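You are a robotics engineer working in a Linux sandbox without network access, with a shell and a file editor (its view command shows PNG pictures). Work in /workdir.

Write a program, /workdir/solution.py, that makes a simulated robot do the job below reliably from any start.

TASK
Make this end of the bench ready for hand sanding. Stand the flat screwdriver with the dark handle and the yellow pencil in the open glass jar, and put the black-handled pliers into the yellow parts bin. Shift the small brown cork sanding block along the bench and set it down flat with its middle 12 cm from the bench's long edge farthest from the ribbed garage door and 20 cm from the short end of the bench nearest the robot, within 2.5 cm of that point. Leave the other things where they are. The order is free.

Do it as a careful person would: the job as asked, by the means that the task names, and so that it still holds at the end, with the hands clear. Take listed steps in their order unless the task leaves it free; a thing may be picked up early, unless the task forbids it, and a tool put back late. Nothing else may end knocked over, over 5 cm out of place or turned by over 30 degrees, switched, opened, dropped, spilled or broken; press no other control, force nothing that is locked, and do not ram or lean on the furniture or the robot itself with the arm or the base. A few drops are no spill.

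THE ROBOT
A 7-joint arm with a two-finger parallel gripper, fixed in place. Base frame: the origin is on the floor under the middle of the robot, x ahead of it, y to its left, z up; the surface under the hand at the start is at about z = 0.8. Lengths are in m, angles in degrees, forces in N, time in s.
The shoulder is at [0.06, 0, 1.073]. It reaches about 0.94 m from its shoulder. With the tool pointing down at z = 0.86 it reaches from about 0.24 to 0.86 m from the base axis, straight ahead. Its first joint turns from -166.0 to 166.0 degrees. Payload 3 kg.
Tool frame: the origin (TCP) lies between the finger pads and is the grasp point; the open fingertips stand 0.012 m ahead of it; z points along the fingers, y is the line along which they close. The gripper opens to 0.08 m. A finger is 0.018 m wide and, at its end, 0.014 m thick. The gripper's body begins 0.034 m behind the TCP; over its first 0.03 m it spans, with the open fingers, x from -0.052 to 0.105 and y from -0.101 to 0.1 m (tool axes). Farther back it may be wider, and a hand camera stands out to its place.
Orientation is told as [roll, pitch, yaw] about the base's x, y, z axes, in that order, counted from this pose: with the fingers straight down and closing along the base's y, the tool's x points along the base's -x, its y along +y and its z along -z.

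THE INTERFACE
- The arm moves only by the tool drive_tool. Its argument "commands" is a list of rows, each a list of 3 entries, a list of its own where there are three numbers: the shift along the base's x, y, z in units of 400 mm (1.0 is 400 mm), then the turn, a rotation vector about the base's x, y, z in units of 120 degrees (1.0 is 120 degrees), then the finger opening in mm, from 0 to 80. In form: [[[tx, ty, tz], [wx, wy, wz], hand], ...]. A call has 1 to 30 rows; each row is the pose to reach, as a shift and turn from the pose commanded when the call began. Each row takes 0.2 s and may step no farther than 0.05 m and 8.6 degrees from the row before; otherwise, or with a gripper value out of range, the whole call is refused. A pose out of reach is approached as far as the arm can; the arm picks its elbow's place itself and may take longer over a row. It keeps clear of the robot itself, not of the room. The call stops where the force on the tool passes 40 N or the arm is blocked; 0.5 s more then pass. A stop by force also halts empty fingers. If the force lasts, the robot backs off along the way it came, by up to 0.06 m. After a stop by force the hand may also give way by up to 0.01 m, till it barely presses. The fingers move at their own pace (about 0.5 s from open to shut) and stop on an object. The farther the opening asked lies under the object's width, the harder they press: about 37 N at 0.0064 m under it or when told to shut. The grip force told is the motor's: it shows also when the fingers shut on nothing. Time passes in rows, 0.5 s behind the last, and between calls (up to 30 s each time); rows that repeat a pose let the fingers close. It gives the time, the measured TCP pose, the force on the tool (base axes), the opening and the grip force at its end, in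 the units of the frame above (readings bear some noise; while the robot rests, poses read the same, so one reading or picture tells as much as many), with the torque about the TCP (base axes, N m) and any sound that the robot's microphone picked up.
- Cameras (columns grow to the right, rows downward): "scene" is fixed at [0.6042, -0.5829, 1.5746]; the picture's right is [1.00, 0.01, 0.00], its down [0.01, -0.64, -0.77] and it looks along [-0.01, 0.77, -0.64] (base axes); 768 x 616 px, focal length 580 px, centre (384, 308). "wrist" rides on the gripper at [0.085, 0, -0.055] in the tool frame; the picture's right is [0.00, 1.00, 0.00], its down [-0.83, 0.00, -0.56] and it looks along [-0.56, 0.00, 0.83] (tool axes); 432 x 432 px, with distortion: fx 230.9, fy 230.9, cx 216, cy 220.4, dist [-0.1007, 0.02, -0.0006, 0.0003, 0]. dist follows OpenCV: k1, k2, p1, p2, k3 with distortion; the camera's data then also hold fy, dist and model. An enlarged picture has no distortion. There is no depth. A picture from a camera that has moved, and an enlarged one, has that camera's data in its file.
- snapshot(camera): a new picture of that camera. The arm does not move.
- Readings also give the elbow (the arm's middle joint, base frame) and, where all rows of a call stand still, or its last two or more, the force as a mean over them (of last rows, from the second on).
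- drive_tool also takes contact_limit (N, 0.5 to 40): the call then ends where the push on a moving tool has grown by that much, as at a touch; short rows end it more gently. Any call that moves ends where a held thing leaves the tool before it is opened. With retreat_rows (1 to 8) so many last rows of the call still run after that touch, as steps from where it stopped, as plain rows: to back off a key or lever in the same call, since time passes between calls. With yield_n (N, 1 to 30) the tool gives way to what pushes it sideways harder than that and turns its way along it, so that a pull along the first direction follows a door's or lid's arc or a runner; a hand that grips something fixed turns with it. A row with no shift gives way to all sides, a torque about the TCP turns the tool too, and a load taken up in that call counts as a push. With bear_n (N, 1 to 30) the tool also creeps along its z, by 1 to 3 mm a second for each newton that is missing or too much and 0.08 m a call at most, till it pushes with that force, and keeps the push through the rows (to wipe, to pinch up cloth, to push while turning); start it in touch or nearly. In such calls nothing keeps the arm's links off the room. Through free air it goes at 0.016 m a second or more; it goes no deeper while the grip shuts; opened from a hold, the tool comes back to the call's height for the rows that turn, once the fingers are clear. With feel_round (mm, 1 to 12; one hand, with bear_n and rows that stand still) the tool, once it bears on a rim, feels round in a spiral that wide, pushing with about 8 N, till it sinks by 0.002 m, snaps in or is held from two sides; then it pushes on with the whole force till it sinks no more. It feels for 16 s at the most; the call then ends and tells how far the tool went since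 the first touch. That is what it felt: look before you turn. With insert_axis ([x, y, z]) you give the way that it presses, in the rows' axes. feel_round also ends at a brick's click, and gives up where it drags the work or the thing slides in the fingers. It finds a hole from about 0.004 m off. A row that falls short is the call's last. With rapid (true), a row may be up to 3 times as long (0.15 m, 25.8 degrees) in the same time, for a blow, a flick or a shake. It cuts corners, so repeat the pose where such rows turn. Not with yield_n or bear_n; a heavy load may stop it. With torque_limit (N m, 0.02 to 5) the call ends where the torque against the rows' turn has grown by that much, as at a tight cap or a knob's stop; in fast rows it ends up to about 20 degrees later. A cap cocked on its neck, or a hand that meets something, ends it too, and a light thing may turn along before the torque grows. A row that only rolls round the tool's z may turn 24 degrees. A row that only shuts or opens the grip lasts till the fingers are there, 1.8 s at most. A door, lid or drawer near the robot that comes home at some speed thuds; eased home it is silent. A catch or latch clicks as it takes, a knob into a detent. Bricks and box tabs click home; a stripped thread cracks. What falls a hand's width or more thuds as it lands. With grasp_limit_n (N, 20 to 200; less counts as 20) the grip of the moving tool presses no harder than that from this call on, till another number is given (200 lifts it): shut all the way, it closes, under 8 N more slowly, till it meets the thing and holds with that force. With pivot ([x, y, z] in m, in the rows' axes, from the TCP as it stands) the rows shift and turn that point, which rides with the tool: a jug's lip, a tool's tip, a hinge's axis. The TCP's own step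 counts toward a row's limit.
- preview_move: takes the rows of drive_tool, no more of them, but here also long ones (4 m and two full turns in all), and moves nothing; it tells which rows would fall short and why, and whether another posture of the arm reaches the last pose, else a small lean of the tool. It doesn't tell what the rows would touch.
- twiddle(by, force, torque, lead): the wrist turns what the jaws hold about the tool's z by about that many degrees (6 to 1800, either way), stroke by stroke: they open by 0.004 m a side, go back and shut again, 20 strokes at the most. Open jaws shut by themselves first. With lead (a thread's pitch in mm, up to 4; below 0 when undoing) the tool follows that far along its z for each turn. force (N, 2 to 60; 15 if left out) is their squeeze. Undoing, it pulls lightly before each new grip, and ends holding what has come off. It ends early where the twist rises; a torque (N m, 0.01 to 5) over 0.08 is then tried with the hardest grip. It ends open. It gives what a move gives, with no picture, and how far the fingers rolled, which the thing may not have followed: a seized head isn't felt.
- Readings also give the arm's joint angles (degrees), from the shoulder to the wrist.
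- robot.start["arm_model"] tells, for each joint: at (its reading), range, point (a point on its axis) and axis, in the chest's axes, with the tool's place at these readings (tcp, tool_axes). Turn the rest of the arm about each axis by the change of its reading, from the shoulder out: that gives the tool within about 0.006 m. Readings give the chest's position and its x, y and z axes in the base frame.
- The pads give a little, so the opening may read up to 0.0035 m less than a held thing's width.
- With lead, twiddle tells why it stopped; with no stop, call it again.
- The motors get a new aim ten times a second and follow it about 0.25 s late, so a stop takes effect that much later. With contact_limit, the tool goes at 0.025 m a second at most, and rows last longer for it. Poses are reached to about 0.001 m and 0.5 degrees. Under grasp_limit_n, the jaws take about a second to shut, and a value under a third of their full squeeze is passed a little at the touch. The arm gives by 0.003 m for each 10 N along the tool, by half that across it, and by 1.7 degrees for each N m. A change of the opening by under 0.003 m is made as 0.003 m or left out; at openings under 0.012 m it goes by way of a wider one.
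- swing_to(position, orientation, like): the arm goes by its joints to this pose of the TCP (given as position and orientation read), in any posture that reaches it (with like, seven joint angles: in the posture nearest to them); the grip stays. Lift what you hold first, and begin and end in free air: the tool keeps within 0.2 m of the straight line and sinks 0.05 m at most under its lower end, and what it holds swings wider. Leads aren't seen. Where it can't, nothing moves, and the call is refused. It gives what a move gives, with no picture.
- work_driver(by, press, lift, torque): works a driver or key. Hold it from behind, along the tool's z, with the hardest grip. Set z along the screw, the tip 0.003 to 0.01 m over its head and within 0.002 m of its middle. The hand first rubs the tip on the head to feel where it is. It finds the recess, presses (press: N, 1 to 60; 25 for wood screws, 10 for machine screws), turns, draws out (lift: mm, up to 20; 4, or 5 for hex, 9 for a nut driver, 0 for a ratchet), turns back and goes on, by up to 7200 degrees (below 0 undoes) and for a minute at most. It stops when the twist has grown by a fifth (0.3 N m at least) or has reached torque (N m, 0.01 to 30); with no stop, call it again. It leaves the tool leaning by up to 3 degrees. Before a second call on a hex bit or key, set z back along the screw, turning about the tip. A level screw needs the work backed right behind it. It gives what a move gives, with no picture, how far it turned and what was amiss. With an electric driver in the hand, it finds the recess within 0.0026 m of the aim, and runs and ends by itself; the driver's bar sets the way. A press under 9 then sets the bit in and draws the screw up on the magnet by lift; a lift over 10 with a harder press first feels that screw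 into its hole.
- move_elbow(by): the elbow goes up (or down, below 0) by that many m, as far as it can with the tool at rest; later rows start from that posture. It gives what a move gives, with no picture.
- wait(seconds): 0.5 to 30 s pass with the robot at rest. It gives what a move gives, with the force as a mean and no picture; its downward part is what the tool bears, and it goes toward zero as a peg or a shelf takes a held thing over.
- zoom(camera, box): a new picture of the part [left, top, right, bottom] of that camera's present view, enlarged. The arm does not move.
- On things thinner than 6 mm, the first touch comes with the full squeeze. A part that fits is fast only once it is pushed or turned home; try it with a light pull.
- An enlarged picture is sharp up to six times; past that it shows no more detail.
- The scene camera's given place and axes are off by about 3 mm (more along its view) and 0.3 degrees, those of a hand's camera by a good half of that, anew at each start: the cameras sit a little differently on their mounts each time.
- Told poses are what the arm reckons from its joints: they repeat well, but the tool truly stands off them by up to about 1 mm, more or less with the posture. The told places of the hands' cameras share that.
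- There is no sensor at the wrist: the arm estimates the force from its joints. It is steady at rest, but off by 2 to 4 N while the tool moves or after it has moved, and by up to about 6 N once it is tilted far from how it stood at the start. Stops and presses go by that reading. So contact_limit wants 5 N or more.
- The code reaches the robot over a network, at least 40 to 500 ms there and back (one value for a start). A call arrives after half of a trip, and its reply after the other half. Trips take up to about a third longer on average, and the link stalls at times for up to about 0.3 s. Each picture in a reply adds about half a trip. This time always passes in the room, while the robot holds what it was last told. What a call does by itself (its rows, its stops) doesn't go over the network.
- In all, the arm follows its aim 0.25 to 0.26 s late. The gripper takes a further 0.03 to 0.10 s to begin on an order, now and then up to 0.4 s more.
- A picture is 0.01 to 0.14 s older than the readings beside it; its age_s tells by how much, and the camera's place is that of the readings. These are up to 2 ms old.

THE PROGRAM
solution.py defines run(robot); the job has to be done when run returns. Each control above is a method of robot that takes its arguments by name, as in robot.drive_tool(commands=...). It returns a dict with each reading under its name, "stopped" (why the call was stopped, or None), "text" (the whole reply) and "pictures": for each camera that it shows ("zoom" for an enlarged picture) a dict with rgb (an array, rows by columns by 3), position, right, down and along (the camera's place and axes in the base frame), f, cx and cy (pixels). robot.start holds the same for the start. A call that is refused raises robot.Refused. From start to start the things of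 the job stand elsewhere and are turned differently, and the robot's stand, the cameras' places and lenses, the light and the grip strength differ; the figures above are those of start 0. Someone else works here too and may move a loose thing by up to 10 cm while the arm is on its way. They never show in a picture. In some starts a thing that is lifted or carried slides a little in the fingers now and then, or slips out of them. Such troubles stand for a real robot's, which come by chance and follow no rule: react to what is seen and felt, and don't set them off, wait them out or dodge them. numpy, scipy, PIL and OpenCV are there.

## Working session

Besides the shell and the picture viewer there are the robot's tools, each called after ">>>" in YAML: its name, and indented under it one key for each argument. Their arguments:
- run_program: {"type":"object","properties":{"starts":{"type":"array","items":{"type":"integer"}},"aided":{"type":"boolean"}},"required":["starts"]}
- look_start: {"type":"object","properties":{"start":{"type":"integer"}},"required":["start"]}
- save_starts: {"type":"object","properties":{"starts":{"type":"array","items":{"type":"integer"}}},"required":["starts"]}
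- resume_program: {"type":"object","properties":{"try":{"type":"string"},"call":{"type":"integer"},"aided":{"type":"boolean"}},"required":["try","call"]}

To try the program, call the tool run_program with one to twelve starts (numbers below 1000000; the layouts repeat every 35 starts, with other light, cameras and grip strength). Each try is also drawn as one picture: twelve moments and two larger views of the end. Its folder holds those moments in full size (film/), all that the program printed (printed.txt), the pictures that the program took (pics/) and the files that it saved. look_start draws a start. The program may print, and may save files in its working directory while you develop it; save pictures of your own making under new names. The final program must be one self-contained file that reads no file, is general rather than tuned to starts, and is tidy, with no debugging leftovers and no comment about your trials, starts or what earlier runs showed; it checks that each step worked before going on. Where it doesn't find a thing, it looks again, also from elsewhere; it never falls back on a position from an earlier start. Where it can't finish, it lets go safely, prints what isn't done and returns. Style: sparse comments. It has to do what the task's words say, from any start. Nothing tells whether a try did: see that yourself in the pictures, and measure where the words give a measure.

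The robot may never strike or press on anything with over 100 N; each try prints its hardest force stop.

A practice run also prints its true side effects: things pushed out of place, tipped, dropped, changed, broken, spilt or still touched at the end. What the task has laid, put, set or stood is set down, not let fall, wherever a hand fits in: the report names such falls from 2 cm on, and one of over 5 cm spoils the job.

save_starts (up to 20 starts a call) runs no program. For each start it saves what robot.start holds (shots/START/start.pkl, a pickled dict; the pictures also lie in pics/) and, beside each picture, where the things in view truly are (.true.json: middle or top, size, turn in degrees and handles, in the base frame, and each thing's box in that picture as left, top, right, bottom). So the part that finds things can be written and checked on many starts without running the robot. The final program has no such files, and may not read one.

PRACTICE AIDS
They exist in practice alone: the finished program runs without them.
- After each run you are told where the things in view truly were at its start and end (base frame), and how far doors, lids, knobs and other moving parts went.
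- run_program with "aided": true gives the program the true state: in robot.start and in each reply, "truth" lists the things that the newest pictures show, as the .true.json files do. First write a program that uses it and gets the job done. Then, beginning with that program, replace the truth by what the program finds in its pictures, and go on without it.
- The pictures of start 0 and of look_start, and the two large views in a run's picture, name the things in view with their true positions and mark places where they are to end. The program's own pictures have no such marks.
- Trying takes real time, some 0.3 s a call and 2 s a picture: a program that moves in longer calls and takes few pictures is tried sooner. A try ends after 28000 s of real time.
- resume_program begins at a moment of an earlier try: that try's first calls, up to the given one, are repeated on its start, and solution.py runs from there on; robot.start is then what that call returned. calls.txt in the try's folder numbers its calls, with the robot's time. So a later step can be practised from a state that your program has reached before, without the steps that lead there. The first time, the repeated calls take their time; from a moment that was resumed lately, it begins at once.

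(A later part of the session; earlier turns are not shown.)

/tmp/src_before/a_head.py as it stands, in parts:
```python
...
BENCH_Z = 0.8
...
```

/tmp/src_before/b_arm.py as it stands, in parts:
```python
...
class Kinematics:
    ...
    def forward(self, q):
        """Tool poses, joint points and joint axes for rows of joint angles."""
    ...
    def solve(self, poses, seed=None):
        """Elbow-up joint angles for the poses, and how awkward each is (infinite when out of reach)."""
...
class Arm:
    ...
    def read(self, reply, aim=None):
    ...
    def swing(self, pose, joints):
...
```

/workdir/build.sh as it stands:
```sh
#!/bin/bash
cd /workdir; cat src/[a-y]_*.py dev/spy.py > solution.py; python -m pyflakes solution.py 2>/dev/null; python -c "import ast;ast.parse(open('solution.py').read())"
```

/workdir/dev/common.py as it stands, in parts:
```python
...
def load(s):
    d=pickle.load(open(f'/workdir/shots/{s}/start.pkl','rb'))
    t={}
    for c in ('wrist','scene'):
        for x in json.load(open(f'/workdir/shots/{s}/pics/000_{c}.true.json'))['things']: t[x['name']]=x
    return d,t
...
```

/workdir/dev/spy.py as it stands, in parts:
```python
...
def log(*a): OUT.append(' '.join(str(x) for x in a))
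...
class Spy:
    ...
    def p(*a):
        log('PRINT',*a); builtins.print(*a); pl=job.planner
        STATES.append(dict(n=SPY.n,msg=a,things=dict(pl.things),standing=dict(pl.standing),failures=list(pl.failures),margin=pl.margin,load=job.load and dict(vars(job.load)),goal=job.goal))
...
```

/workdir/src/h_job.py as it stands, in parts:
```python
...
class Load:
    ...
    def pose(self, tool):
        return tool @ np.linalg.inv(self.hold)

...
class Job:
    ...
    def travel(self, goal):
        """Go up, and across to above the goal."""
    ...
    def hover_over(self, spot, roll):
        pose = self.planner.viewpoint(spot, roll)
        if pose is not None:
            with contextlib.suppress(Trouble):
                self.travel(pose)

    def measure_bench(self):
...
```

```bash
cd /workdir && cat dev/t_sv.py dev/sum.py dev/vw.py dev/lg.py; python - <<'E'
import pickle,numpy as np,glob
for s in sorted(glob.glob('shots/*/start.pkl'),key=lambda p:int(p.split('/')[1])):
    d=pickle.load(open(s,'rb')); print(s.split('/')[1],np.round(d['joint angles']).astype(int).tolist(),d['position'],np.round(d['elbow'],2).tolist())
E
for f in runs/*/pics.pkl; do echo -n; done
```

```text
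from lib import *
import sys,time
TN={'pencil':'pencil','screwdriver':'flat screwdriver','pliers':'pliers','block':'sanding block','jar':'brush jar','bin':'parts bin','sander':'sheet sander'}
def one(tag,V,b,tt):
    th={}; o=tag; t0=time.time()
    for n in PARTS:
        f=Finder(n,V,th); p,l=f.search(b); th[n]=p; e=np.linalg.norm((p-tt[n])[:2,3])*1000 if n in tt else -1
        o+=f' {n[:3]} {l:.2f}'+(f'!!{e:.0f}' if e>10 else '')
        if n in TOOLS:
            g=Grid(b,(-.1,.9),(-.5,.5),.002); C=list(f.candidates(g,8)); rank=[k for k,c in enumerate(C) if apart(c,tt[n])[0]<.02]
            fl=[f.fit(c) for c in C if apart(c,tt[n])[0]>.1]; fl=[l for p,l in fl if apart(p,tt[n])[0]>.1]
            o+=f'(r{rank[0] if rank else "X"} f{max(fl+[0]):.2f})'
    print(o,flush=True)
for a in sys.argv[1:]:
    if a.startswith('old'):
        for d in survey_dirs()[int(a[3])::2]:
            s,V,t,b=load_cal(d); one(str(s),V,b,truth_things(t,bench(t)))
    else:
        r,s=a.split(':'); D=load_run(r,s); k=max(i for i,x in enumerate(D['pics']) if not x['things']); P=D['pics'][max(0,k-7):k+1]
        one(a,run_views(D,[x['n'] for x in P]),D['bench'],truth_things(P[-1]['truth']))
import sys,glob,re
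for pat in sys.argv[1:]:
  for d in sorted(glob.glob(f'/workdir/runs/{pat}*'),key=lambda d:int(d.split('start')[1])):
    try: L=open(d+'/log.txt').read().split('\n')
    except Exception: print(d,'no log'); continue
    o=[]; step=''; n=0
    for l in L:
        m=re.match(r'(\d+) ',l)
        if m: n=m[1]
        if l.startswith('=='):
            w=l.split(); step=w[1]; o.append({'take':'T','put_in':'P','lay':'L','confirm':'C','survey':'SURVEY','put_aside':'ASIDE'}.get(w[1],w[1])+(':'+w[2][:3] if w[1]=='take' else ''))
        elif l.startswith('PRINT') or 'Error' in l: o.append(f'\n    !!{n} '+l[:150]+'\n   ')
        elif 'put ' in l[:8]: o.append('(g%s l%s)'%tuple(f'{float(x)*1000:.0f}' if 'inf' not in x else x for x in l.split()[3::2]))
        elif 'MOVED' in l:
            a,b=[eval(x) for x in re.findall(r'\[.*?\]',l)]; dist=sum((x-y)**2 for x,y in zip(a[:2],b[:2]))**.5
            name=l.split('MOVED ')[1].split(' [')[0]
            if dist>.03 or (name not in('pencil','pliers','flat screwdriver') ) or step=='take': o.append(f'<{n} {name[:12]} {dist*1000:.0f}>')
            elif name=='pliers' and step=='put_in': o.append(f'[drop {1000*(a[2]-b[2]):.0f} t{l.split()[-1]}]')
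        elif 'hold' in l[:9]:
            a,b=l.split('->'); a=a[a.index('['):]
            if a.strip()!=b.strip(): o.append(f'{{{n} {a}->{b}}}'.replace('.','').replace('  ',' '))
        elif 'in jar' in l or 'dark share' in l: o.append(l.split()[-1].strip('[]'))
        elif m and ('left the' in l or 'thud' in l or 'blocked' in l or 'passed' in l): o.append(f'\n    ##{n} '+l[l.index(' op '):][:170]+'\n   ')
    print(d.split('/')[-1],' '.join(o),L[-1].split(']')[-1])
from lib import *
import sys
ims=[]
for a in sys.argv[1:]:
    r,s,ns=a.split(':'); D=load_run(r,s)
    for n in map(int,ns.split(',')):
        x=D['by'][n]; th=dict(x['things'])
        if x['held']: th[x['held'][0]]=x['pose']@np.linalg.inv(x['held'][1])
        im=draw(run_views(D,[n])[0],th,400); cv2.putText(im,f'{s}:{n}',(4,14),0,.5,(0,255,0)); ims.append(im)
save('/workdir/v.png',grid(ims,3))
import sys,re,glob
d=glob.glob(f'/workdir/runs/{sys.argv[1]}_start{sys.argv[2]}')[0]; a,b=int(sys.argv[3]),int(sys.argv[4]); n=0
for l in open(d+'/log.txt').read().split('\n'):
    m=re.match(r'(\d+) ',l)
    if m: n=int(m[1])
    if a<=n<=b:
        if len(sys.argv)<6: l=re.sub(r' q \[.*?\]','',l)
        print(re.sub(r' +',' ',l.replace('stopped in row','STOP').replace('the force on the tool changed by as much as was asked; the commanded','touch').replace(' drive',''))[:200])
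0 [44, -11, 1, 106, 0, 84, 44] [0.417, 0.351, 1.2359] [0.08, 0.02, 1.4]
1 [68, -24, 2, 113, 1, 91, 70] [0.1983, 0.3965, 1.2754] [0.04, -0.05, 1.4]
2 [34, -30, 4, 126, 2, 84, 38] [0.3611, 0.249, 1.2248] [-0.02, -0.04, 1.39]
3 [35, -27, 4, 125, 2, 82, 38] [0.374, 0.2627, 1.2113] [-0.0, -0.04, 1.39]
4 [24, -36, 4, 136, 2, 80, 27] [0.3754, 0.1747, 1.1862] [-0.05, -0.04, 1.38]
5 [0, -22, -2, 126, -1, 76, -2] [0.4975, -0.0181, 1.1802] [0.02, -0.0, 1.4]
6 [77, -19, 2, 119, 1, 80, 79] [0.1405, 0.4465, 1.2096] [0.05, -0.03, 1.4]
7 [71, -19, 2, 124, 1, 76, 73] [0.1898, 0.4357, 1.1756] [0.05, -0.02, 1.4]
8 [73, -23, 2, 127, 1, 76, 74] [0.1741, 0.4166, 1.1773] [0.04, -0.05, 1.4]
9 [18, -36, 5, 126, 3, 90, 22] [0.3798, 0.1508, 1.2544] [-0.06, -0.03, 1.38]
10 [3, -13, -28, 108, -6, 84, -24] [0.4967, -0.2376, 1.2289] [0.06, -0.04, 1.4]
11 [-27, -21, -2, 117, -1, 84, -29] [0.4407, -0.2207, 1.2361] [0.02, 0.02, 1.4]
12 [-66, -15, -2, 116, -1, 79, -68] [0.2322, -0.4466, 1.1981] [0.06, 0.0, 1.4]
13 [-28, -34, -8, 133, -4, 81, -33] [0.3547, -0.228, 1.1932] [-0.04, 0.04, 1.38]
14 [40, -29, 3, 130, 2, 79, 43] [0.3465, 0.2786, 1.1883] [-0.01, -0.05, 1.39]
15 [-9, -39, -6, 134, -4, 85, -13] [0.3883, -0.1015, 1.2085] [-0.08, 0.01, 1.37]
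16 [-77, -22, -3, 127, -1, 76, -80] [0.1323, -0.4296, 1.1725] [0.05, 0.04, 1.4]
17 [24, -23, 3, 115, 1, 87, 26] [0.442, 0.1988, 1.253] [0.02, -0.02, 1.4]
18 [53, -11, 1, 104, 0, 86, 54] [0.3548, 0.4034, 1.2488] [0.07, 0.02, 1.4]
19 [-1, -12, -1, 111, 0, 81, -2] [0.5529, -0.0235, 1.2144] [0.07, -0.0, 1.4]
20 [74, -16, 1, 120, 0, 76, 75] [0.1788, 0.4593, 1.1774] [0.06, -0.01, 1.4]
21 [-27, -33, -4, 127, -2, 86, -30] [0.3743, -0.2017, 1.2291] [-0.04, 0.04, 1.38]
22 [80, -37, -12, 131, -7, 85, 72] [0.2161, 0.3258, 1.2144] [0.06, -0.12, 1.38]
23 [22, -31, 3, 133, 2, 78, 25] [0.4081, 0.1726, 1.1783] [-0.03, -0.03, 1.39]
24 [9, -29, 3, 125, 1, 84, 12] [0.4492, 0.0899, 1.2211] [-0.02, -0.01, 1.39]
25 [36, -40, 5, 130, 3, 89, 40] [0.305, 0.2324, 1.2375] [-0.06, -0.07, 1.37]
26 [60, -27, 3, 120, 1, 87, 63] [0.2394, 0.366, 1.2463] [0.02, -0.06, 1.39]
27 [46, -14, 50, 110, 11, 79, 93] [-0.0485, 0.5052, 1.1943] [-0.0, 0.03, 1.39]
28 [36, -24, 3, 115, 1, 89, 39] [0.383, 0.2728, 1.2604] [0.02, -0.03, 1.4]
29 [35, -14, 1, 116, 0, 78, 36] [0.4518, 0.2905, 1.1901] [0.06, 0.0, 1.4]
30 [1, -34, 3, 130, 2, 84, 3] [0.4276, 0.027, 1.217] [-0.05, 0.0, 1.38]
31 [74, -28, 23, 120, 11, 86, 94] [-0.0388, 0.4044, 1.2349] [0.01, -0.07, 1.39]
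32 [13, -28, 2, 132, 1, 76, 15] [0.4475, 0.1109, 1.1734] [-0.02, -0.01, 1.39]
33 [56, -8, 2, 97, 0, 90, 58] [0.3332, 0.4328, 1.275] [0.08, 0.04, 1.4]
34 [-16, -27, -3, 122, -1, 85, -18] [0.4442, -0.1379, 1.2356] [-0.01, 0.01, 1.39]
```

```bash
cd /workdir/dev && python lg.py 017 97 50 66 q; grep -h "passed\|blocked" ../runs/01[0-7]*/log.txt | cut -c1-220 | head -20; sed -n 55,62p ../runs/017_start97/calls.txt | cut -c1-400
```

```text
50 117.9 [0.155, 0.296, 0.998] q [115, -43, -50, 156, -17, 68, -111] F 1.4 op 0.0756 
51 118.8 [0.155, 0.296, 0.994] q [117, -43, -52, 156, -18, 68, -117] F 0.2 op 0.0756 
52 move_ 120.4 [0.154, 0.296, 0.995] q [86, -29, -21, 157, 4, 65, -137] F 1.5 op 0.0756 
 see pliers [0.166 0.301 0.808] 23 err [-4. 8.] [0.5 0.47 1.71]
55 126.7 [0.155, 0.296, 0.875] q [90, -11, -24, 162, 13, 43, -148] F 0.0 op 0.0756 
 see pliers [0.165 0.301 0.808] 23 err [-5. 8.] [0.53 0.49 1.8 ]
58 130.2 [0.155, 0.296, 0.827] q [92, 0, -24, 162, 25, 35, -157] F 1.2 op 0.0756 
59 132.6 [0.156, 0.296, 0.815] q [92, 3, -23, 161, 28, 34, -160] F 1.2 op 0.0756 STOP 9: the force on the tool passed its limit at 40 N (the readings are from af 
60 133.5 [0.156, 0.296, 0.816] q [92, 3, -23, 161, 28, 34, -160] F 0.9 op 0.0756 
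63 135.8 [0.156, 0.296, 0.816] q [92, 3, -23, 161, 28, 34, -160] F 0.4 op 0.0521 
64 137.1 [0.156, 0.296, 0.834] q [91, -1, -23, 162, 23, 36, -156] F -1.5 op 0.0521 pliers t1 inhand [14. 8. 3.] 
65 140.0 [0.155, 0.296, 1.045] q [84, -34, -18, 152, 4, 74, -135] F -2.4 op 0.0521 pliers t1 inhand [14. 9. 3.] 
 hold pliers [15. -0. 3.] -20 -> [15. -0. 3.] -20
== lay cpu 38
59 drive 132.6 [0.156, 0.296, 0.815] q [92, 3, -23, 161, 28, 34, -160] F 1.2 op 0.0756  stopped in row 9: the force on the tool passed its limit at 40 N (the readings are from af 
55 126.7 s drive_tool
56 126.9 s snapshot
57 127.2 s zoom
58 130.2 s drive_tool
59 132.6 s drive_tool
60 133.5 s drive_tool
61 133.7 s snapshot
62 133.9 s zoom
```

```bash
cd /workdir && python - <<'E'
import re
p='src/b_arm.py'; s=open(p).read()
s=s.rstrip('\n')+'''

    def is_wound_up(self):
        """Whether the hand is high and the elbow far back and to one side, where the robot's own body may trap it."""
        return self.pose[2, 3] > BENCH_Z + 0.3 and self.joints[1] < -0.6 and abs(self.joints[2]) > 0.6

    def unwind(self, pose):
        """Swing to a pose in the usual posture; if there is no way, first open the elbow, then stand the arm up."""
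        goal = self.kinematics.solve(pose[None])[0][0]
        for elbow, lean in ((50, 1), (25, 0)):
            if self.swing(pose, goal) is None:
                return
            q = self.joints * [1, lean, 1, 1, 1, 1, 1]
            q[3] = np.radians(elbow)
            self.swing(self.kinematics.forward(q[None])[0][0], q)
        self.swing(pose, goal)
'''
open(p,'w').write(s)
p='src/h_job.py'; s=open(p).read()
s=s.replace('''        if pose is not None:
            with contextlib.suppress(Trouble):
                self.travel(pose)
''','''        if pose is None:
            return
        if self.arm.is_wound_up():
            self.arm.unwind(pose)
        with contextlib.suppress(Trouble):
            self.travel(pose)
''')
open(p,'w').write(s)
E
./build.sh; cd dev; python - <<'E'
import glob,re
# how often would is_wound_up fire at ordinary moments
n=0
for f in sorted(glob.glob('/workdir/runs/01[1-7]*/log.txt')):
    k=[]
    for l in open(f):
        m=re.match(r'(\d+) \w+ [\d.]+ (\[.*?\]) q (\[.*?\])',l)
        if m:
            p,q=eval(m[2]),eval(m[3])
            if p[2]>1.1 and q[1]<-34 and abs(q[2])>34: k.append((m[1],p,q))
    if k: print(f.split('/')[-2],len(k),k[:2])
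E
```

```text
011_start51 4 [('82', [0.138, -0.35, 1.106], [-38, -36, -40, 139, -5, 81, 61]), ('83', [0.216, -0.334, 1.167], [-9, -47, -40, 134, -29, 89, -20])]
012_start74 5 [('312', [0.221, 0.615, 1.18], [-55, -40, 99, 77, 49, 101, -10]), ('313', [0.234, 0.644, 1.206], [-66, -45, 101, 63, 56, 107, 23])]
017_start96 456 [('3', [-0.059, 0.445, 1.19], [-6, -84, 50, 113, 66, 125, 47]), ('4', [-0.059, 0.445, 1.19], [-6, -84, 50, 113, 66, 125, 47])]
```

>>> run_program:
  starts: [96,97]
  aided: true

```text
start 96: the program ran to its end; ended at 352 s after 185 calls; force stops 0; side effects: none; picture: runs/022_start96/film.png
truly, at the start (base frame, m): flat screwdriver middle [0.164, 0.569, 0.813], turned -123.0 degrees; brush jar middle [0.371, 0.764, 0.879], turned -33.0 degrees; pencil middle [0.289, 0.609, 0.804], turned -77.0 degrees; pliers middle [0.146, 0.343, 0.808], turned 90.0 degrees; parts bin middle [0.737, 0.528, 0.862], turned -121.0 degrees; sanding block middle [0.191, 0.778, 0.815], turned -90.0 degrees
truly, at the end (base frame, m): flat screwdriver middle [0.372, 0.766, 0.904], turned 6.0 degrees; brush jar middle [0.371, 0.764, 0.879], turned -33.0 degrees; pencil middle [0.371, 0.772, 0.872], turned -22.0 degrees; pliers middle [0.726, 0.539, 0.812], turned -176.0 degrees; parts bin middle [0.737, 0.528, 0.862], turned -121.0 degrees; sanding block middle [0.119, 0.422, 0.815], turned 75.0 degrees; rear paper clamp middle [0.27, 0.297, 0.819], turned to -0.0 degrees (shut 0.0, open 70.0); sheet sander middle [0.325, 0.33, 0.883], turned 52.0 degrees; front paper clamp middle [0.381, 0.44, 0.819], turned to -0.0 degrees (shut 0.0, open 70.0)
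truly, parts that move: sheet sander switch slides from 0 (shut) to 10 (open) mm: 0 at the start, 0 to 0 on the way, 0 at the end; front paper clamp turns from 0 (shut) to 70 (open) degrees: -0 at the start, -0 to -0 on the way, -0 at the end; rear paper clamp turns from 0 (shut) to 70 (open) degrees: -0 at the start, -0 to -0 on the way, -0 at the end

start 97: the program ran to its end; ended at 297 s after 165 calls; force stops 0; side effects: none; picture: runs/022_start97/film.png
truly, at the start (base frame, m): flat screwdriver middle [0.264, 0.569, 0.813], turned -123.0 degrees; brush jar middle [0.415, 0.79, 0.879], turned -156.0 degrees; pencil middle [0.389, 0.609, 0.804], turned -77.0 degrees; pliers middle [0.17, 0.293, 0.808], turned 23.0 degrees; parts bin middle [0.801, 0.5, 0.862], turned 113.0 degrees; sanding block middle [0.164, 0.762, 0.815], turned -90.0 degrees; sheet sander switch middle [0.431, 0.337, 0.969], slid to 0.0 (shut 0.0, open 0.01); sheet sander middle [0.425, 0.33, 0.883], turned 52.0 degrees; rear paper clamp middle [0.37, 0.297, 0.819], turned to -0.0 degrees (shut 0.0, open 70.0)
truly, at the end (base frame, m): flat screwdriver middle [0.414, 0.79, 0.903], turned -160.0 degrees; brush jar middle [0.415, 0.79, 0.879], turned -156.0 degrees; pencil middle [0.424, 0.791, 0.872], turned -50.0 degrees; pliers middle [0.815, 0.53, 0.812], turned -141.0 degrees; parts bin middle [0.804, 0.502, 0.862], turned 113.0 degrees; sanding block middle [0.221, 0.422, 0.815], turned -90.0 degrees; sheet sander switch middle [0.431, 0.337, 0.969], slid to 0.0 (shut 0.0, open 0.01); rear paper clamp middle [0.37, 0.297, 0.819], turned to -0.0 degrees (shut 0.0, open 70.0); sheet sander middle [0.425, 0.33, 0.883], turned 52.0 degrees; front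 paper clamp middle [0.481, 0.44, 0.819], turned to -0.0 degrees (shut 0.0, open 70.0)
truly, parts that move: sheet sander switch slides from 0 (shut) to 10 (open) mm: 0 at the start, 0 to 0 on the way, 0 at the end; rear paper clamp turns from 0 (shut) to 70 (open) degrees: -0 at the start, -0 to -0 on the way, -0 at the end; front paper clamp turns from 0 (shut) to 70 (open) degrees: -0 at the start, -0 to -0 on the way, -0 at the end
```

>>> run_program:
  starts: [104,105,106,107,108,109,110,111,112,113,114,115]

```text
start 104: the program ran to its end; ended at 332 s after 169 calls; force stops 0; side effects: none; picture: runs/023_start104/film.png
truly, at the start (base frame, m): flat screwdriver middle [0.414, 0.019, 0.813], turned -123.0 degrees; brush jar middle [0.665, 0.238, 0.879], turned -180.0 degrees; pencil middle [0.539, 0.059, 0.804], turned -77.0 degrees; pliers middle [0.303, -0.22, 0.808], turned 44.0 degrees; parts bin middle [0.899, -0.041, 0.862], turned 8.0 degrees; sanding block middle [0.569, 0.209, 0.815], turned -90.0 degrees; bench top top [0.67, 0.89, 0.8], turned -90.0 degrees; sheet sander switch middle [0.581, -0.213, 0.969], slid to 0.0 (shut 0.0, open 0.01); sheet sander middle [0.575, -0.22, 0.883], turned 52.0 degrees
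truly, at the end (base frame, m): flat screwdriver middle [0.663, 0.238, 0.904], turned 124.0 degrees; brush jar middle [0.665, 0.238, 0.879], turned -180.0 degrees; pencil middle [0.658, 0.235, 0.871], turned 93.0 degrees; pliers middle [0.895, -0.016, 0.812], turned -90.0 degrees; parts bin middle [0.899, -0.039, 0.862], turned 8.0 degrees; sanding block middle [0.37, -0.131, 0.815], turned -90.0 degrees; bench top top [0.67, 0.89, 0.8], turned -90.0 degrees; sheet sander switch middle [0.581, -0.213, 0.969], slid to 0.0 (shut 0.0, open 0.01); rear paper clamp middle [0.52, -0.253, 0.819], turned to -0.0 degrees (shut 0.0, open 70.0); sheet sander middle [0.575, -0.22, 0.883], turned 52.0 degrees; front paper clamp middle [0.631, -0.11, 0.819], turned to -0.0 degrees (shut 0.0, open 70.0)
truly, parts that move: sheet sander switch slides from 0 (shut) to 10 (open) mm: 0 at the start, 0 to 0 on the way, 0 at the end; front paper clamp turns from 0 (shut) to 70 (open) degrees: -0 at the start, -0 to -0 on the way, -0 at the end; rear paper clamp turns from 0 (shut) to 70 (open) degrees: -0 at the start, -0 to -0 on the way, -0 at the end

start 105: the program ran to its end; ended at 348 s after 189 calls; force stops 0; side effects: none; picture: runs/023_start105/film.png
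truly, at the start (base frame, m): flat screwdriver middle [0.526, 0.058, 0.813], turned -78.0 degrees; brush jar middle [0.701, 0.351, 0.879], turned 168.0 degrees; pencil middle [0.587, 0.176, 0.804], turned -32.0 degrees; pliers middle [0.721, -0.15, 0.808], turned 140.0 degrees; parts bin middle [0.892, 0.306, 0.862], turned -51.0 degrees; sanding block middle [0.402, 0.214, 0.815], turned -45.0 degrees; bench top top [0.092, 0.856, 0.8], turned -45.0 degrees
truly, at the end (base frame, m): flat screwdriver middle [0.702, 0.35, 0.904], turned -69.0 degrees; brush jar middle [0.701, 0.351, 0.879], turned 168.0 degrees; pencil middle [0.708, 0.358, 0.872], turned -78.0 degrees; pliers middle [0.886, 0.306, 0.812], turned -170.0 degrees; parts bin middle [0.892, 0.306, 0.862], turned -51.0 degrees; sanding block middle [0.601, -0.079, 0.815], turned 135.0 degrees; bench top top [0.092, 0.856, 0.8], turned -45.0 degrees; sheet sander switch middle [0.809, 0.013, 0.969], slid to 0.0 (shut 0.0, open 0.01); rear paper clamp middle [0.794, -0.058, 0.819], turned to -0.0 degrees (shut 0.0, open 70.0); sheet sander middle [0.81, 0.004, 0.883], turned 97.0 degrees; front paper clamp middle [0.771, 0.121, 0.819], turned to -0.0 degrees (shut 0.0, open 70.0)
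truly, parts that move: sheet sander switch slides from 0 (shut) to 10 (open) mm: 0 at the start, 0 to 0 on the way, 0 at the end; rear paper clamp turns from 0 (shut) to 70 (open) degrees: -0 at the start, -0 to -0 on the way, -0 at the end; front paper clamp turns from 0 (shut) to 70 (open) degrees: -0 at the start, -0 to -0 on the way, -0 at the end

start 106: the program ran to its end; ended at 335 s after 182 calls; force stops 0; side effects: none; picture: runs/023_start106/film.png
truly, at the start (base frame, m): flat screwdriver middle [0.431, 0.464, 0.813], turned -33.0 degrees; brush jar middle [0.292, 0.645, 0.879], turned 103.0 degrees; pencil middle [0.391, 0.589, 0.804], turned 13.0 degrees; pliers middle [0.693, 0.365, 0.808], turned 159.0 degrees; parts bin middle [0.382, 0.846, 0.862], turned -83.0 degrees; sanding block middle [0.256, 0.486, 0.815], turned 0.0 degrees; bench top top [-0.44, 0.72, 0.8], turned 0.0 degrees
truly, at the end (base frame, m): flat screwdriver middle [0.293, 0.648, 0.904], turned -15.0 degrees; brush jar middle [0.292, 0.645, 0.879], turned 103.0 degrees; pencil middle [0.287, 0.643, 0.87], turned 90.0 degrees; pliers middle [0.397, 0.869, 0.812], turned -158.0 degrees; parts bin middle [0.383, 0.847, 0.862], turned -82.0 degrees; sanding block middle [0.582, 0.422, 0.815], turned -180.0 degrees; bench top top [-0.44, 0.72, 0.8], turned 0.0 degrees; sheet sander switch middle [0.663, 0.631, 0.969], slid to 0.0 (shut 0.0, open 0.01); rear paper clamp middle [0.703, 0.57, 0.819], turned to -0.0 degrees (shut 0.0, open 70.0); sheet sander middle [0.67, 0.625, 0.883], turned 142.0 degrees; front paper clamp middle [0.56, 0.681, 0.819], turned to -0.0 degrees (shut 0.0, open 70.0)
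truly, parts that move: front paper clamp turns from 0 (shut) to 70 (open) degrees: -0 at the start, -0 to -0 on the way, -0 at the end; sheet sander switch slides from 0 (shut) to 10 (open) mm: 0 at the start, 0 to 0 on the way, 0 at the end; rear paper clamp turns from 0 (shut) to 70 (open) degrees: -0 at the start, -0 to -0 on the way, -0 at the end

start 107: the program ran to its end; ended at 324 s after 192 calls; force stops 0; side effects: none; picture: runs/023_start107/film.png
truly, at the start (base frame, m): flat screwdriver middle [0.279, 0.376, 0.813], turned -78.0 degrees; brush jar middle [0.27, 0.666, 0.879], turned -69.0 degrees; pencil middle [0.339, 0.494, 0.804], turned -32.0 degrees; pliers middle [0.449, 0.143, 0.808], turned 166.0 degrees; parts bin middle [0.617, 0.606, 0.862], turned -145.0 degrees; sanding block middle [0.095, 0.44, 0.815], turned -45.0 degrees; bench top top [-0.156, 1.174, 0.8], turned -45.0 degrees; sheet sander switch middle [0.561, 0.331, 0.969], slid to 0.0 (shut 0.0, open 0.01); sheet sander middle [0.562, 0.322, 0.883], turned 97.0 degrees; rear paper clamp middle [0.546, 0.259, 0.819], turned to -0.0 degrees (shut 0.0, open 70.0)
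truly, at the end (base frame, m): flat screwdriver middle [0.271, 0.666, 0.904], turned -32.0 degrees; brush jar middle [0.269, 0.666, 0.879], turned -70.0 degrees; pencil middle [0.256, 0.66, 0.875], turned 159.0 degrees; pliers middle [0.631, 0.603, 0.812], turned 142.0 degrees; parts bin middle [0.617, 0.607, 0.862], turned -145.0 degrees; sanding block middle [0.353, 0.242, 0.815], turned -46.0 degrees; bench top top [-0.156, 1.174, 0.8], turned -45.0 degrees; sheet sander switch middle [0.561, 0.331, 0.969], slid to 0.0 (shut 0.0, open 0.01); rear paper clamp middle [0.546, 0.259, 0.819], turned to -0.0 degrees (shut 0.0, open 70.0); sheet sander middle [0.562, 0.322, 0.883], turned 97.0 degrees; front paper clamp middle [0.524, 0.439, 0.819], turned to -0.0 degrees (shut 0.0, open 70.0)
truly, parts that move: sheet sander switch slides from 0 (shut) to 10 (open) mm: 0 at the start, 0 to 0 on the way, 0 at the end; rear paper clamp turns from 0 (shut) to 70 (open) degrees: -0 at the start, -0 to -0 on the way, -0 at the end; front paper clamp turns from 0 (shut) to 70 (open) degrees: -0 at the start, -0 to -0 on the way, -0 at the end

start 108: the program ran to its end; ended at 352 s after 196 calls; force stops 0; side effects: bench pliers was dropped, not set down; pliers was let fall 6 cm into its place; picture: runs/023_start108/film.png
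truly, at the start (base frame, m): flat screwdriver middle [0.562, -0.048, 0.813], turned -78.0 degrees; brush jar middle [0.628, 0.297, 0.879], turned 36.0 degrees; pencil middle [0.622, 0.07, 0.804], turned -32.0 degrees; pliers middle [0.627, -0.229, 0.808], turned -149.0 degrees; parts bin middle [0.901, 0.196, 0.862], turned -153.0 degrees; sanding block middle [0.364, -0.005, 0.815], turned -45.0 degrees; bench top top [0.127, 0.75, 0.8], turned -45.0 degrees
truly, at the end (base frame, m): flat screwdriver middle [0.627, 0.297, 0.904], turned 130.0 degrees; brush jar middle [0.628, 0.297, 0.879], turned 36.0 degrees; pencil middle [0.622, 0.293, 0.872], turned 117.0 degrees; pliers middle [0.902, 0.212, 0.812], turned 150.0 degrees; parts bin middle [0.901, 0.196, 0.862], turned -152.0 degrees; sanding block middle [0.636, -0.185, 0.815], turned -45.0 degrees; bench top top [0.127, 0.75, 0.8], turned -45.0 degrees; sheet sander switch middle [0.844, -0.093, 0.969], slid to 0.0 (shut 0.0, open 0.01); rear paper clamp middle [0.829, -0.165, 0.819], turned to -0.0 degrees (shut 0.0, open 70.0); sheet sander middle [0.845, -0.102, 0.883], turned 97.0 degrees; front paper clamp middle [0.807, 0.015, 0.819], turned to -0.0 degrees (shut 0.0, open 70.0)
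truly, parts that move: sheet sander switch slides from 0 (shut) to 10 (open) mm: 0 at the start, 0 to 0 on the way, 0 at the end; rear paper clamp turns from 0 (shut) to 70 (open) degrees: -0 at the start, -0 to -0 on the way, -0 at the end; front paper clamp turns from 0 (shut) to 70 (open) degrees: -0 at the start, -0 to -0 on the way, -0 at the end

start 109: the program ran to its end; ended at 234 s after 131 calls; force stops 0; side effects: none; picture: runs/023_start109/film.png
truly, at the start (base frame, m): flat screwdriver middle [0.164, 0.569, 0.813], turned -123.0 degrees; brush jar middle [0.472, 0.743, 0.879], turned -22.0 degrees; pencil middle [0.289, 0.609, 0.804], turned -77.0 degrees; pliers middle [0.062, 0.285, 0.808], turned -103.0 degrees; parts bin middle [0.68, 0.424, 0.862], turned 174.0 degrees; sanding block middle [0.36, 0.731, 0.815], turned -90.0 degrees; sheet sander switch middle [0.331, 0.337, 0.969], slid to 0.0 (shut 0.0, open 0.01); sheet sander middle [0.325, 0.33, 0.883], turned 52.0 degrees; rear paper clamp middle [0.27, 0.297, 0.819], turned to -0.0 degrees (shut 0.0, open 70.0)
truly, at the end (base frame, m): flat screwdriver middle [0.471, 0.742, 0.904], turned -90.0 degrees; brush jar middle [0.472, 0.743, 0.879], turned -22.0 degrees; pencil middle [0.48, 0.745, 0.872], turned -67.0 degrees; pliers middle [0.675, 0.423, 0.812], turned -92.0 degrees; parts bin middle [0.68, 0.424, 0.862], turned 174.0 degrees; sanding block middle [0.115, 0.417, 0.815], turned 83.0 degrees; sheet sander switch middle [0.331, 0.337, 0.969], slid to 0.0 (shut 0.0, open 0.01); sheet sander middle [0.325, 0.33, 0.883], turned 52.0 degrees; rear paper clamp middle [0.27, 0.297, 0.819], turned to -0.0 degrees (shut 0.0, open 70.0); front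 paper clamp middle [0.381, 0.44, 0.819], turned to -0.0 degrees (shut 0.0, open 70.0)
truly, parts that move: sheet sander switch slides from 0 (shut) to 10 (open) mm: 0 at the start, 0 to 0 on the way, 0 at the end; rear paper clamp turns from 0 (shut) to 70 (open) degrees: -0 at the start, -0 to -0 on the way, -0 at the end; front paper clamp turns from 0 (shut) to 70 (open) degrees: -0 at the start, -0 to -0 on the way, -0 at the end

start 110: the program ran to its end; ended at 254 s after 132 calls; force stops 0; side effects: none; picture: runs/023_start110/film.png
truly, at the start (base frame, m): flat screwdriver middle [0.589, 0.216, 0.813], turned -168.0 degrees; brush jar middle [0.867, 0.003, 0.879], turned -143.0 degrees; pencil middle [0.706, 0.156, 0.804], turned -122.0 degrees; pliers middle [0.345, 0.113, 0.808], turned 101.0 degrees; parts bin middle [0.812, -0.267, 0.862], turned 11.0 degrees; sanding block middle [0.599, 0.4, 0.815], turned -135.0 degrees; bench top top [1.386, 0.651, 0.8], turned -135.0 degrees; sheet sander switch middle [0.543, -0.066, 0.969], slid to 0.0 (shut 0.0, open 0.01); rear paper clamp middle [0.472, -0.051, 0.819], turned to -0.0 degrees (shut 0.0, open 70.0)
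truly, at the end (base frame, m): flat screwdriver middle [0.878, -0.01, 0.911], turned 134.0 degrees; brush jar middle [0.867, 0.003, 0.879], turned -143.0 degrees; pencil middle [0.868, 0.01, 0.871], turned -23.0 degrees; pliers middle [0.825, -0.264, 0.812], turned 98.0 degrees; parts bin middle [0.813, -0.267, 0.862], turned 11.0 degrees; sanding block middle [0.455, 0.14, 0.815], turned -135.0 degrees; sheet sander switch middle [0.543, -0.066, 0.969], slid to 0.0 (shut 0.0, open 0.01); rear paper clamp middle [0.472, -0.051, 0.819], turned to -0.0 degrees (shut 0.0, open 70.0); sheet sander middle [0.534, -0.067, 0.883], turned 7.0 degrees; front paper clamp middle [0.651, -0.029, 0.819], turned to -0.0 degrees (shut 0.0, open 70.0)
truly, parts that move: sheet sander switch slides from 0 (shut) to 10 (open) mm: 0 at the start, 0 to 0 on the way, 0 at the end; rear paper clamp turns from 0 (shut) to 70 (open) degrees: -0 at the start, -0 to -0 on the way, -0 at the end; front paper clamp turns from 0 (shut) to 70 (open) degrees: -0 at the start, -0 to -0 on the way, -0 at the end

start 111: the program ran to its end; ended at 340 s after 203 calls; force stops 0; side effects: none; picture: runs/023_start111/film.png
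truly, at the start (base frame, m): flat screwdriver middle [0.164, 0.669, 0.813], turned -123.0 degrees; brush jar middle [0.434, 0.836, 0.879], turned -20.0 degrees; pencil middle [0.289, 0.709, 0.804], turned -77.0 degrees; pliers middle [0.154, 0.428, 0.808], turned 83.0 degrees; parts bin middle [0.674, 0.634, 0.862], turned -56.0 degrees; sanding block middle [0.026, 0.685, 0.815], turned -90.0 degrees; sheet sander switch middle [0.331, 0.437, 0.969], slid to 0.0 (shut 0.0, open 0.01)
truly, at the end (base frame, m): flat screwdriver middle [0.432, 0.835, 0.904], turned -93.0 degrees; brush jar middle [0.434, 0.836, 0.879], turned -20.0 degrees; pencil middle [0.437, 0.844, 0.872], turned 50.0 degrees; parts bin middle [0.668, 0.631, 0.862], turned -56.0 degrees; sanding block middle [0.118, 0.522, 0.815], turned -90.0 degrees; sheet sander switch middle [0.331, 0.437, 0.969], slid to 0.0 (shut 0.0, open 0.01); rear paper clamp middle [0.27, 0.397, 0.819], turned to -0.0 degrees (shut 0.0, open 70.0); sheet sander middle [0.325, 0.43, 0.883], turned 52.0 degrees; front paper clamp middle [0.381, 0.54, 0.819], turned to -0.0 degrees (shut 0.0, open 70.0)
truly, parts that move: sheet sander switch slides from 0 (shut) to 10 (open) mm: 0 at the start, 0 to 0 on the way, 0 at the end; front paper clamp turns from 0 (shut) to 70 (open) degrees: -0 at the start, -0 to -0 on the way, -0 at the end; rear paper clamp turns from 0 (shut) to 70 (open) degrees: -0 at the start, -0 to -0 on the way, -0 at the end

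start 112: the program ran to its end; ended at 281 s after 162 calls; force stops 0; side effects: none; picture: runs/023_start112/film.png
truly, at the start (base frame, m): flat screwdriver middle [0.279, 0.306, 0.813], turned -78.0 degrees; brush jar middle [0.358, 0.682, 0.879], turned 62.0 degrees; pencil middle [0.339, 0.423, 0.804], turned -32.0 degrees; pliers middle [0.402, 0.069, 0.808], turned -91.0 degrees; parts bin middle [0.728, 0.528, 0.862], turned -55.0 degrees; sanding block middle [0.057, 0.356, 0.815], turned -45.0 degrees; sheet sander switch middle [0.561, 0.261, 0.969], slid to 0.0 (shut 0.0, open 0.01); rear paper clamp middle [0.546, 0.189, 0.819], turned to -0.0 degrees (shut 0.0, open 70.0); sheet sander middle [0.562, 0.251, 0.883], turned 97.0 degrees
truly, at the end (base frame, m): flat screwdriver middle [0.359, 0.681, 0.903], turned -31.0 degrees; brush jar middle [0.358, 0.682, 0.879], turned 62.0 degrees; pencil middle [0.348, 0.687, 0.873], turned 61.0 degrees; pliers middle [0.745, 0.54, 0.812], turned -172.0 degrees; parts bin middle [0.727, 0.528, 0.862], turned -55.0 degrees; sanding block middle [0.352, 0.173, 0.815], turned 135.0 degrees; sheet sander switch middle [0.561, 0.261, 0.969], slid to 0.0 (shut 0.0, open 0.01); rear paper clamp middle [0.546, 0.189, 0.819], turned to -0.0 degrees (shut 0.0, open 70.0); sheet sander middle [0.562, 0.251, 0.883], turned 97.0 degrees; front paper clamp middle [0.524, 0.368, 0.819], turned to -0.0 degrees (shut 0.0, open 70.0)
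truly, parts that move: sheet sander switch slides from 0 (shut) to 10 (open) mm: 0 at the start, 0 to 0 on the way, 0 at the end; rear paper clamp turns from 0 (shut) to 70 (open) degrees: -0 at the start, -0 to -0 on the way, -0 at the end; front paper clamp turns from 0 (shut) to 70 (open) degrees: -0 at the start, -0 to -0 on the way, -0 at the end

start 113: the program ran to its end; ended at 241 s after 132 calls; force stops 0; side effects: none; picture: runs/023_start113/film.png
truly, at the start (base frame, m): flat screwdriver middle [0.447, 0.357, 0.813], turned -168.0 degrees; brush jar middle [0.819, 0.24, 0.879], turned 95.0 degrees; pencil middle [0.564, 0.297, 0.804], turned -122.0 degrees; pliers middle [0.282, 0.218, 0.808], turned -144.0 degrees; parts bin middle [0.737, -0.082, 0.862], turned 56.0 degrees; sanding block middle [0.523, 0.518, 0.815], turned -135.0 degrees; bench top top [1.244, 0.792, 0.8], turned -135.0 degrees; sheet sander switch middle [0.402, 0.075, 0.969], slid to 0.0 (shut 0.0, open 0.01); sheet sander middle [0.393, 0.074, 0.883], turned 7.0 degrees
truly, at the end (base frame, m): flat screwdriver middle [0.821, 0.239, 0.903], turned -54.0 degrees; brush jar middle [0.819, 0.24, 0.879], turned 95.0 degrees; pencil middle [0.829, 0.239, 0.873], turned -104.0 degrees; pliers middle [0.726, -0.084, 0.812], turned -32.0 degrees; parts bin middle [0.739, -0.083, 0.862], turned 56.0 degrees; sanding block middle [0.31, 0.285, 0.815], turned -135.0 degrees; bench top top [1.244, 0.792, 0.8], turned -135.0 degrees; rear paper clamp middle [0.33, 0.09, 0.819], turned to -0.0 degrees (shut 0.0, open 70.0); sheet sander middle [0.393, 0.074, 0.883], turned 7.0 degrees; front paper clamp middle [0.51, 0.112, 0.819], turned to -0.0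 degrees (shut 0.0, open 70.0)
truly, parts that move: sheet sander switch slides from 0 (shut) to 10 (open) mm: 0 at the start, 0 to 0 on the way, 0 at the end; front paper clamp turns from 0 (shut) to 70 (open) degrees: -0 at the start, -0 to -0 on the way, -0 at the end; rear paper clamp turns from 0 (shut) to 70 (open) degrees: -0 at the start, -0 to -0 on the way, -0 at the end

start 114: the program ran to its end; ended at 351 s after 204 calls; force stops 0; side effects: none; picture: runs/023_start114/film.png
truly, at the start (base frame, m): flat screwdriver middle [0.331, 0.464, 0.813], turned -33.0 degrees; brush jar middle [0.124, 0.753, 0.879], turned 84.0 degrees; pencil middle [0.291, 0.589, 0.804], turned 13.0 degrees; pliers middle [0.478, 0.332, 0.808], turned -2.0 degrees; parts bin middle [0.359, 0.871, 0.862], turned 78.0 degrees; sanding block middle [0.101, 0.385, 0.815], turned 0.0 degrees; bench top top [-0.54, 0.72, 0.8], turned 0.0 degrees
truly, at the end (base frame, m): flat screwdriver middle [0.124, 0.751, 0.904], turned -19.0 degrees; brush jar middle [0.124, 0.753, 0.879], turned 84.0 degrees; pencil middle [0.126, 0.76, 0.871], turned 0.0 degrees; pliers middle [0.385, 0.889, 0.812], turned -179.0 degrees; parts bin middle [0.36, 0.872, 0.862], turned 78.0 degrees; sanding block middle [0.484, 0.42, 0.815], turned 180.0 degrees; bench top top [-0.54, 0.72, 0.8], turned 0.0 degrees; sheet sander switch middle [0.563, 0.631, 0.969], slid to 0.0 (shut 0.0, open 0.01); rear paper clamp middle [0.603, 0.57, 0.819], turned to -0.0 degrees (shut 0.0, open 70.0); sheet sander middle [0.57, 0.625, 0.883], turned 142.0 degrees; front paper clamp middle [0.46, 0.681, 0.819], turned to -0.0 degrees (shut 0.0, open 70.0)
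truly, parts that move: sheet sander switch slides from 0 (shut) to 10 (open) mm: 0 at the start, 0 to 0 on the way, 0 at the end; front paper clamp turns from 0 (shut) to 70 (open) degrees: -0 at the start, -0 to -0 on the way, -0 at the end; rear paper clamp turns from 0 (shut) to 70 (open) degrees: -0 at the start, -0 to -0 on the way, -0 at the end
pliers: the pliers cannot be brought into the bin as it is held

start 115: the program ran to its end; ended at 556 s after 256 calls; force stops 0; side effects: none; picture: runs/023_start115/film.png
truly, at the start (base frame, m): flat screwdriver middle [0.527, -0.012, 0.813], turned -78.0 degrees; brush jar middle [0.581, 0.33, 0.879], turned 15.0 degrees; pencil middle [0.587, 0.105, 0.804], turned -32.0 degrees; pliers middle [0.593, -0.254, 0.808], turned -65.0 degrees; parts bin middle [0.906, 0.221, 0.862], turned -148.0 degrees; sanding block middle [0.402, -0.051, 0.815], turned -45.0 degrees; bench top top [0.092, 0.785, 0.8], turned -45.0 degrees
truly, at the end (base frame, m): flat screwdriver middle [0.579, 0.329, 0.903], turned 133.0 degrees; brush jar middle [0.581, 0.33, 0.879], turned 15.0 degrees; pencil middle [0.567, 0.326, 0.875], turned 103.0 degrees; pliers middle [0.938, 0.201, 0.812], turned 145.0 degrees; parts bin middle [0.914, 0.211, 0.862], turned -150.0 degrees; sanding block middle [0.601, -0.148, 0.815], turned -45.0 degrees; bench top top [0.092, 0.785, 0.8], turned -45.0 degrees; sheet sander switch middle [0.809, -0.057, 0.969], slid to 0.0 (shut 0.0, open 0.01); rear paper clamp middle [0.794, -0.129, 0.819], turned to -0.0 degrees (shut 0.0, open 70.0); sheet sander middle [0.81, -0.066, 0.883], turned 97.0 degrees; front paper clamp middle [0.771, 0.05, 0.819], turned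 to -0.0 degrees (shut 0.0, open 70.0)
truly, parts that move: sheet sander switch slides from 0 (shut) to 10 (open) mm: 0 at the start, 0 to 0 on the way, 0 at the end; rear paper clamp turns from 0 (shut) to 70 (open) degrees: -0 at the start, -0 to -0 on the way, -0 at the end; front paper clamp turns from 0 (shut) to 70 (open) degrees: -0 at the start, -0 to -0 on the way, -0 at the end
pliers: the pliers did not go down into the bin
```

```bash
cd /workdir/dev && python sum.py 023; python lg.py 023 108 95 150 q
```

```text
023_start104 SURVEY T:pen L T:pen P (g1 l1) C 0.59 T:pli P (g7 l11) C 0.049 T:scr P (g1 l2) C 0.23 T:blo L  cpu 44 MB 227
023_start105 SURVEY T:pen L T:pen P (g1 l1) C 0.74 T:pli L T:pli {110 [-55 -0 42] 150 -> [-54 -0 40] 155} P (g8 l9) C 0.052 T:scr P (g1 l1) C 0.65 T:blo {169 [-0 -0 17] -0 -> [ 0 -0 36] -0} L  cpu 42 MB 229
023_start106 SURVEY T:pen L T:pen P (g1 l1) C 0.74 T:pli L T:pli P (g9 l1) C 0.037 T:scr P (g2 l4) C 0.63 T:blo L  cpu 47 MB 227
023_start107 SURVEY T:pen L T:pen P (g1 l3) C 0.44 0.58 T:pli L T:pli P {119 [45 -0 52] 42 -> [40 -0 58] 49} (g7 l1) C 0.048 T:scr P (g1 l5) C 0.62 T:blo L  cpu 48 MB 228
023_start108 SURVEY T:pen L T:pen P {61 [35 0 52] 45 -> [34 0 54] 45} (g1 l1) C 0.72 T:pli L T:pli P {120 [-62  0 25] 165 -> [-57  0 25] 164} (g8 l12) C 0.014 T:scr P (g1 l3) C 0.16 0.4 T:blo L  cpu 42 MB 231
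023_start109 SURVEY T:pen P (g4 l0) C 0.73 T:pli P (g6 l1) C 0.046 T:scr P (g1 l1) C 0.54 T:blo L {121 [-36  7 29] -15 -> [-39  7 28] -15}  cpu 37 MB 228
023_start110 SURVEY T:pen P (g4 l1) C 0.64 T:pli P {60 [63 0 25] 15 -> [60 0 33] 22} (g6 l0) C 0.044 T:scr P (g1 l2) C 0.46 T:blo L  cpu 29 MB 228
023_start111 SURVEY T:pen L T:pen P (g4 l1) C 0.71 T:pli L {87 [45 -0 25] -160 -> [44 -0 27] -156} T:pli P {115 [-63  0 25] 165 -> [-60  0 27] 165} (g7 l3) C 0.044 T:scr P (g2 l1) C 0.5 T:blo L  cpu 47 MB 232
023_start112 SURVEY T:pen P (g4 l0) C 0.45 T:pli L T:pli {85 [-62 -0 25] 165 -> [-58 -0 26] 166} P {88 [-58 -0 26] 166 -> [-61 -0 21] 169} (g7 l2) C 0.057 T:scr P (g1 l1) C 0.18 0.24 T:blo L  cpu 36 MB 237
023_start113 SURVEY T:pen P (g3 l1) C 0.56 T:pli {57 [46 0 52] 42 -> [-7 0 73] 93} P (g6 l1) C 0.042 T:scr P (g1 l1) C 0.18 0.54 T:blo L  cpu 33 MB 231
023_start114 SURVEY T:pen L T:pen P (g1 l1) C 0.83 T:pli P 
    !!84 PRINT pliers: the pliers cannot be brought into the bin as it is held
    ASIDE L SURVEY T:pli P (g10 l3) C 0.053 T:scr P (g1 l2) C 0.33 T:blo {185 [ 0 -0 18] -0 -> [-1 -0 31] -0} L  cpu 44 MB 231
023_start115 SURVEY T:pen L T:pen P (g1 l1) C 0.73 T:pli P {90 [-67 -0  6] 180 -> [-64  0 21] 169} (g8 l36) (g8 l73) (g8 l72) 
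    !!135 PRINT pliers: the pliers did not go down into the bin
    ASIDE L SURVEY T:pli P (g8 l2) C 0.120 T:scr P (g1 l4) C 0.17 0.39 T:blo L  cpu 51 MB 237
95 184.7 [0.633, -0.198, 0.832] q [11, 35, -31, 114, 28, 39, 63] F -0.7 op 0.052 
96 188.1 [0.632, -0.199, 0.813] q [10, 37, -30, 113, 29, 38, 62] F 1.8 op 0.052 STOP 14: touch po 
97 189.5 [0.632, -0.199, 0.813] q [10, 37, -30, 113, 29, 38, 62] F 1.4 op 0.052 
98 191.1 [0.632, -0.199, 0.813] q [10, 37, -30, 113, 29, 38, 62] F 1.4 op 0.076 
99 192.3 [0.633, -0.198, 0.833] q [11, 35, -31, 114, 28, 39, 63] F -1.5 op 0.076 
100 194.5 [0.632, -0.198, 0.992] q [18, 18, -39, 111, 14, 55, 72] F -1.8 op 0.076 
 see pliers [ 0.634 -0.184 0.808] 81 [0.54 0.4 1.29]
== take pliers cpu 30
103 203.3 [0.624, -0.245, 0.998] q [-13, 19, -16, 104, 19, 64, -100] F -0.1 op 0.076 
104 204.7 [0.624, -0.25, 0.994] q [-14, 19, -16, 104, 22, 64, -121] F 0.2 op 0.076 
 see pliers [ 0.633 -0.184 0.808] 82 [0.66 0.61 1.37]
107 210.7 [0.623, -0.25, 0.874] q [-16, 29, -12, 108, 27, 51, -126] F 1.0 op 0.076 
 see screwdriver [ 0.56 -0.045 0.812] -78 [0.25 0.25 0.52]
110 215.0 [0.623, -0.25, 0.827] q [-17, 34, -11, 107, 29, 47, -128] F 1.0 op 0.076 
111 217.5 [0.624, -0.25, 0.814] q [-17, 36, -10, 107, 29, 46, -129] F 1.3 op 0.076 STOP 9: touch pos 
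112 218.3 [0.624, -0.25, 0.815] q [-17, 36, -10, 107, 29, 46, -129] F -0.1 op 0.076 
 see screwdriver [ 0.5 -0.007 0.812] 140 [0.15 0.07 0.42]
115 221.3 [0.624, -0.25, 0.815] q [-17, 36, -10, 107, 29, 46, -129] F 0.1 op 0.0544 
116 222.5 [0.623, -0.25, 0.834] q [-17, 34, -11, 108, 28, 47, -128] F -3.3 op 0.0544 
117 225.9 [0.623, -0.25, 1.097] q [-16, 14, -13, 96, 18, 76, -116] F -3.3 op 0.0544 
 hold pliers [-62. 0. 25.] 165 -> [-62. 0. 25.] 165
== put_in cpu 35
120 232.9 [0.897, 0.162, 1.111] q [19, 47, -6, 53, -30, 55, -120] F -3.0 op 0.0544 
 see bin [0.901 0.195 0.8 ] -63 [0.64 0.11 1.53]
 hold pliers [-62. 0. 25.] 165 -> [-57. 0. 25.] 164
123 235.2 [0.876, 0.213, 1.108] q [23, 47, -6, 52, -30, 59, -116] F -3.8 op 0.0544 
 see bin [0.901 0.195 0.8 ] -63 [0.63 0.63 1.6 ]
 hold pliers [-57. 0. 25.] 164 -> [-57. 0. 25.] 164
126 237.8 [0.881, 0.215, 0.974] q [23, 53, -8, 60, -34, 47, -108] F -2.2 op 0.0544 
127 239.6 [0.881, 0.214, 0.949] q [23, 55, -8, 61, -34, 45, -106] F -2.2 op 0.0544 
128 244.1 [0.898, 0.202, 0.928] q [21, 61, -7, 53, -33, 46, -108] F -1.8 op 0.0544 STOP 19: touch po 
129 245.4 [0.899, 0.202, 0.928] q [21, 61, -7, 53, -33, 45, -108] F -2.9 op 0.0544 
 put pliers: cost 0.0077 left 0.012
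 see bin [0.899 0.195 0.8 ] -62 [0.8 0.7 1.18]
132 247.3 [0.899, 0.202, 0.928] q [21, 61, -7, 53, -33, 46, -108] F -1.3 op 0.0664 
133 248.5 [0.899, 0.203, 0.944] q [21, 60, -7, 53, -33, 47, -109] F -1.2 op 0.0664 
134 249.7 [0.898, 0.203, 0.995] q [21, 56, -6, 52, -32, 51, -112] F -1.5 op 0.0664 
== confirm pliers cpu 36
 dark share 0.014
== take screwdriver cpu 36
137 256.0 [0.544, 0.03, 0.996] q [25, -4, -12, 137, -39, 54, -65] F -0.6 op 0.0504 
 see screwdriver [ 0.56 -0.046 0.812] -78 [0.51 0.52 2.05]
140 262.0 [0.544, 0.03, 0.876] q [23, 11, -13, 138, -46, 40, -54] F 1.1 op 0.0504 
 see screwdriver [ 0.56 -0.046 0.812] -78 [0.56 0.55 2.32]
143 265.2 [0.544, 0.03, 0.829] q [26, 18, -17, 137, -49, 34, -49] F 0.0 op 0.0504 
144 267.2 [0.544, 0.03, 0.816] q [26, 20, -17, 137, -50, 32, -48] F 0.2 op 0.0504 
 see screwdriver [ 0.562 -0.049 0.812] -78 [0.44 0.42 1.66]
147 270.4 [0.544, 0.029, 0.816] q [26, 20, -17, 137, -50, 33, -48] F 0.3 op 0.0313 
148 271.6 [0.543, 0.03, 0.834] q [26, 18, -16, 137, -49, 35, -50] F -3.3 op 0.0313 
149 274.0 [0.543, 0.029, 0.997] q [26, -4, -14, 137, -39, 55, -65] F -3.0 op 0.0313 
 hold screwdriver [65. -0. 42.] 33 -> [65. -0. 42.] 33
== put_in cpu 39
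```

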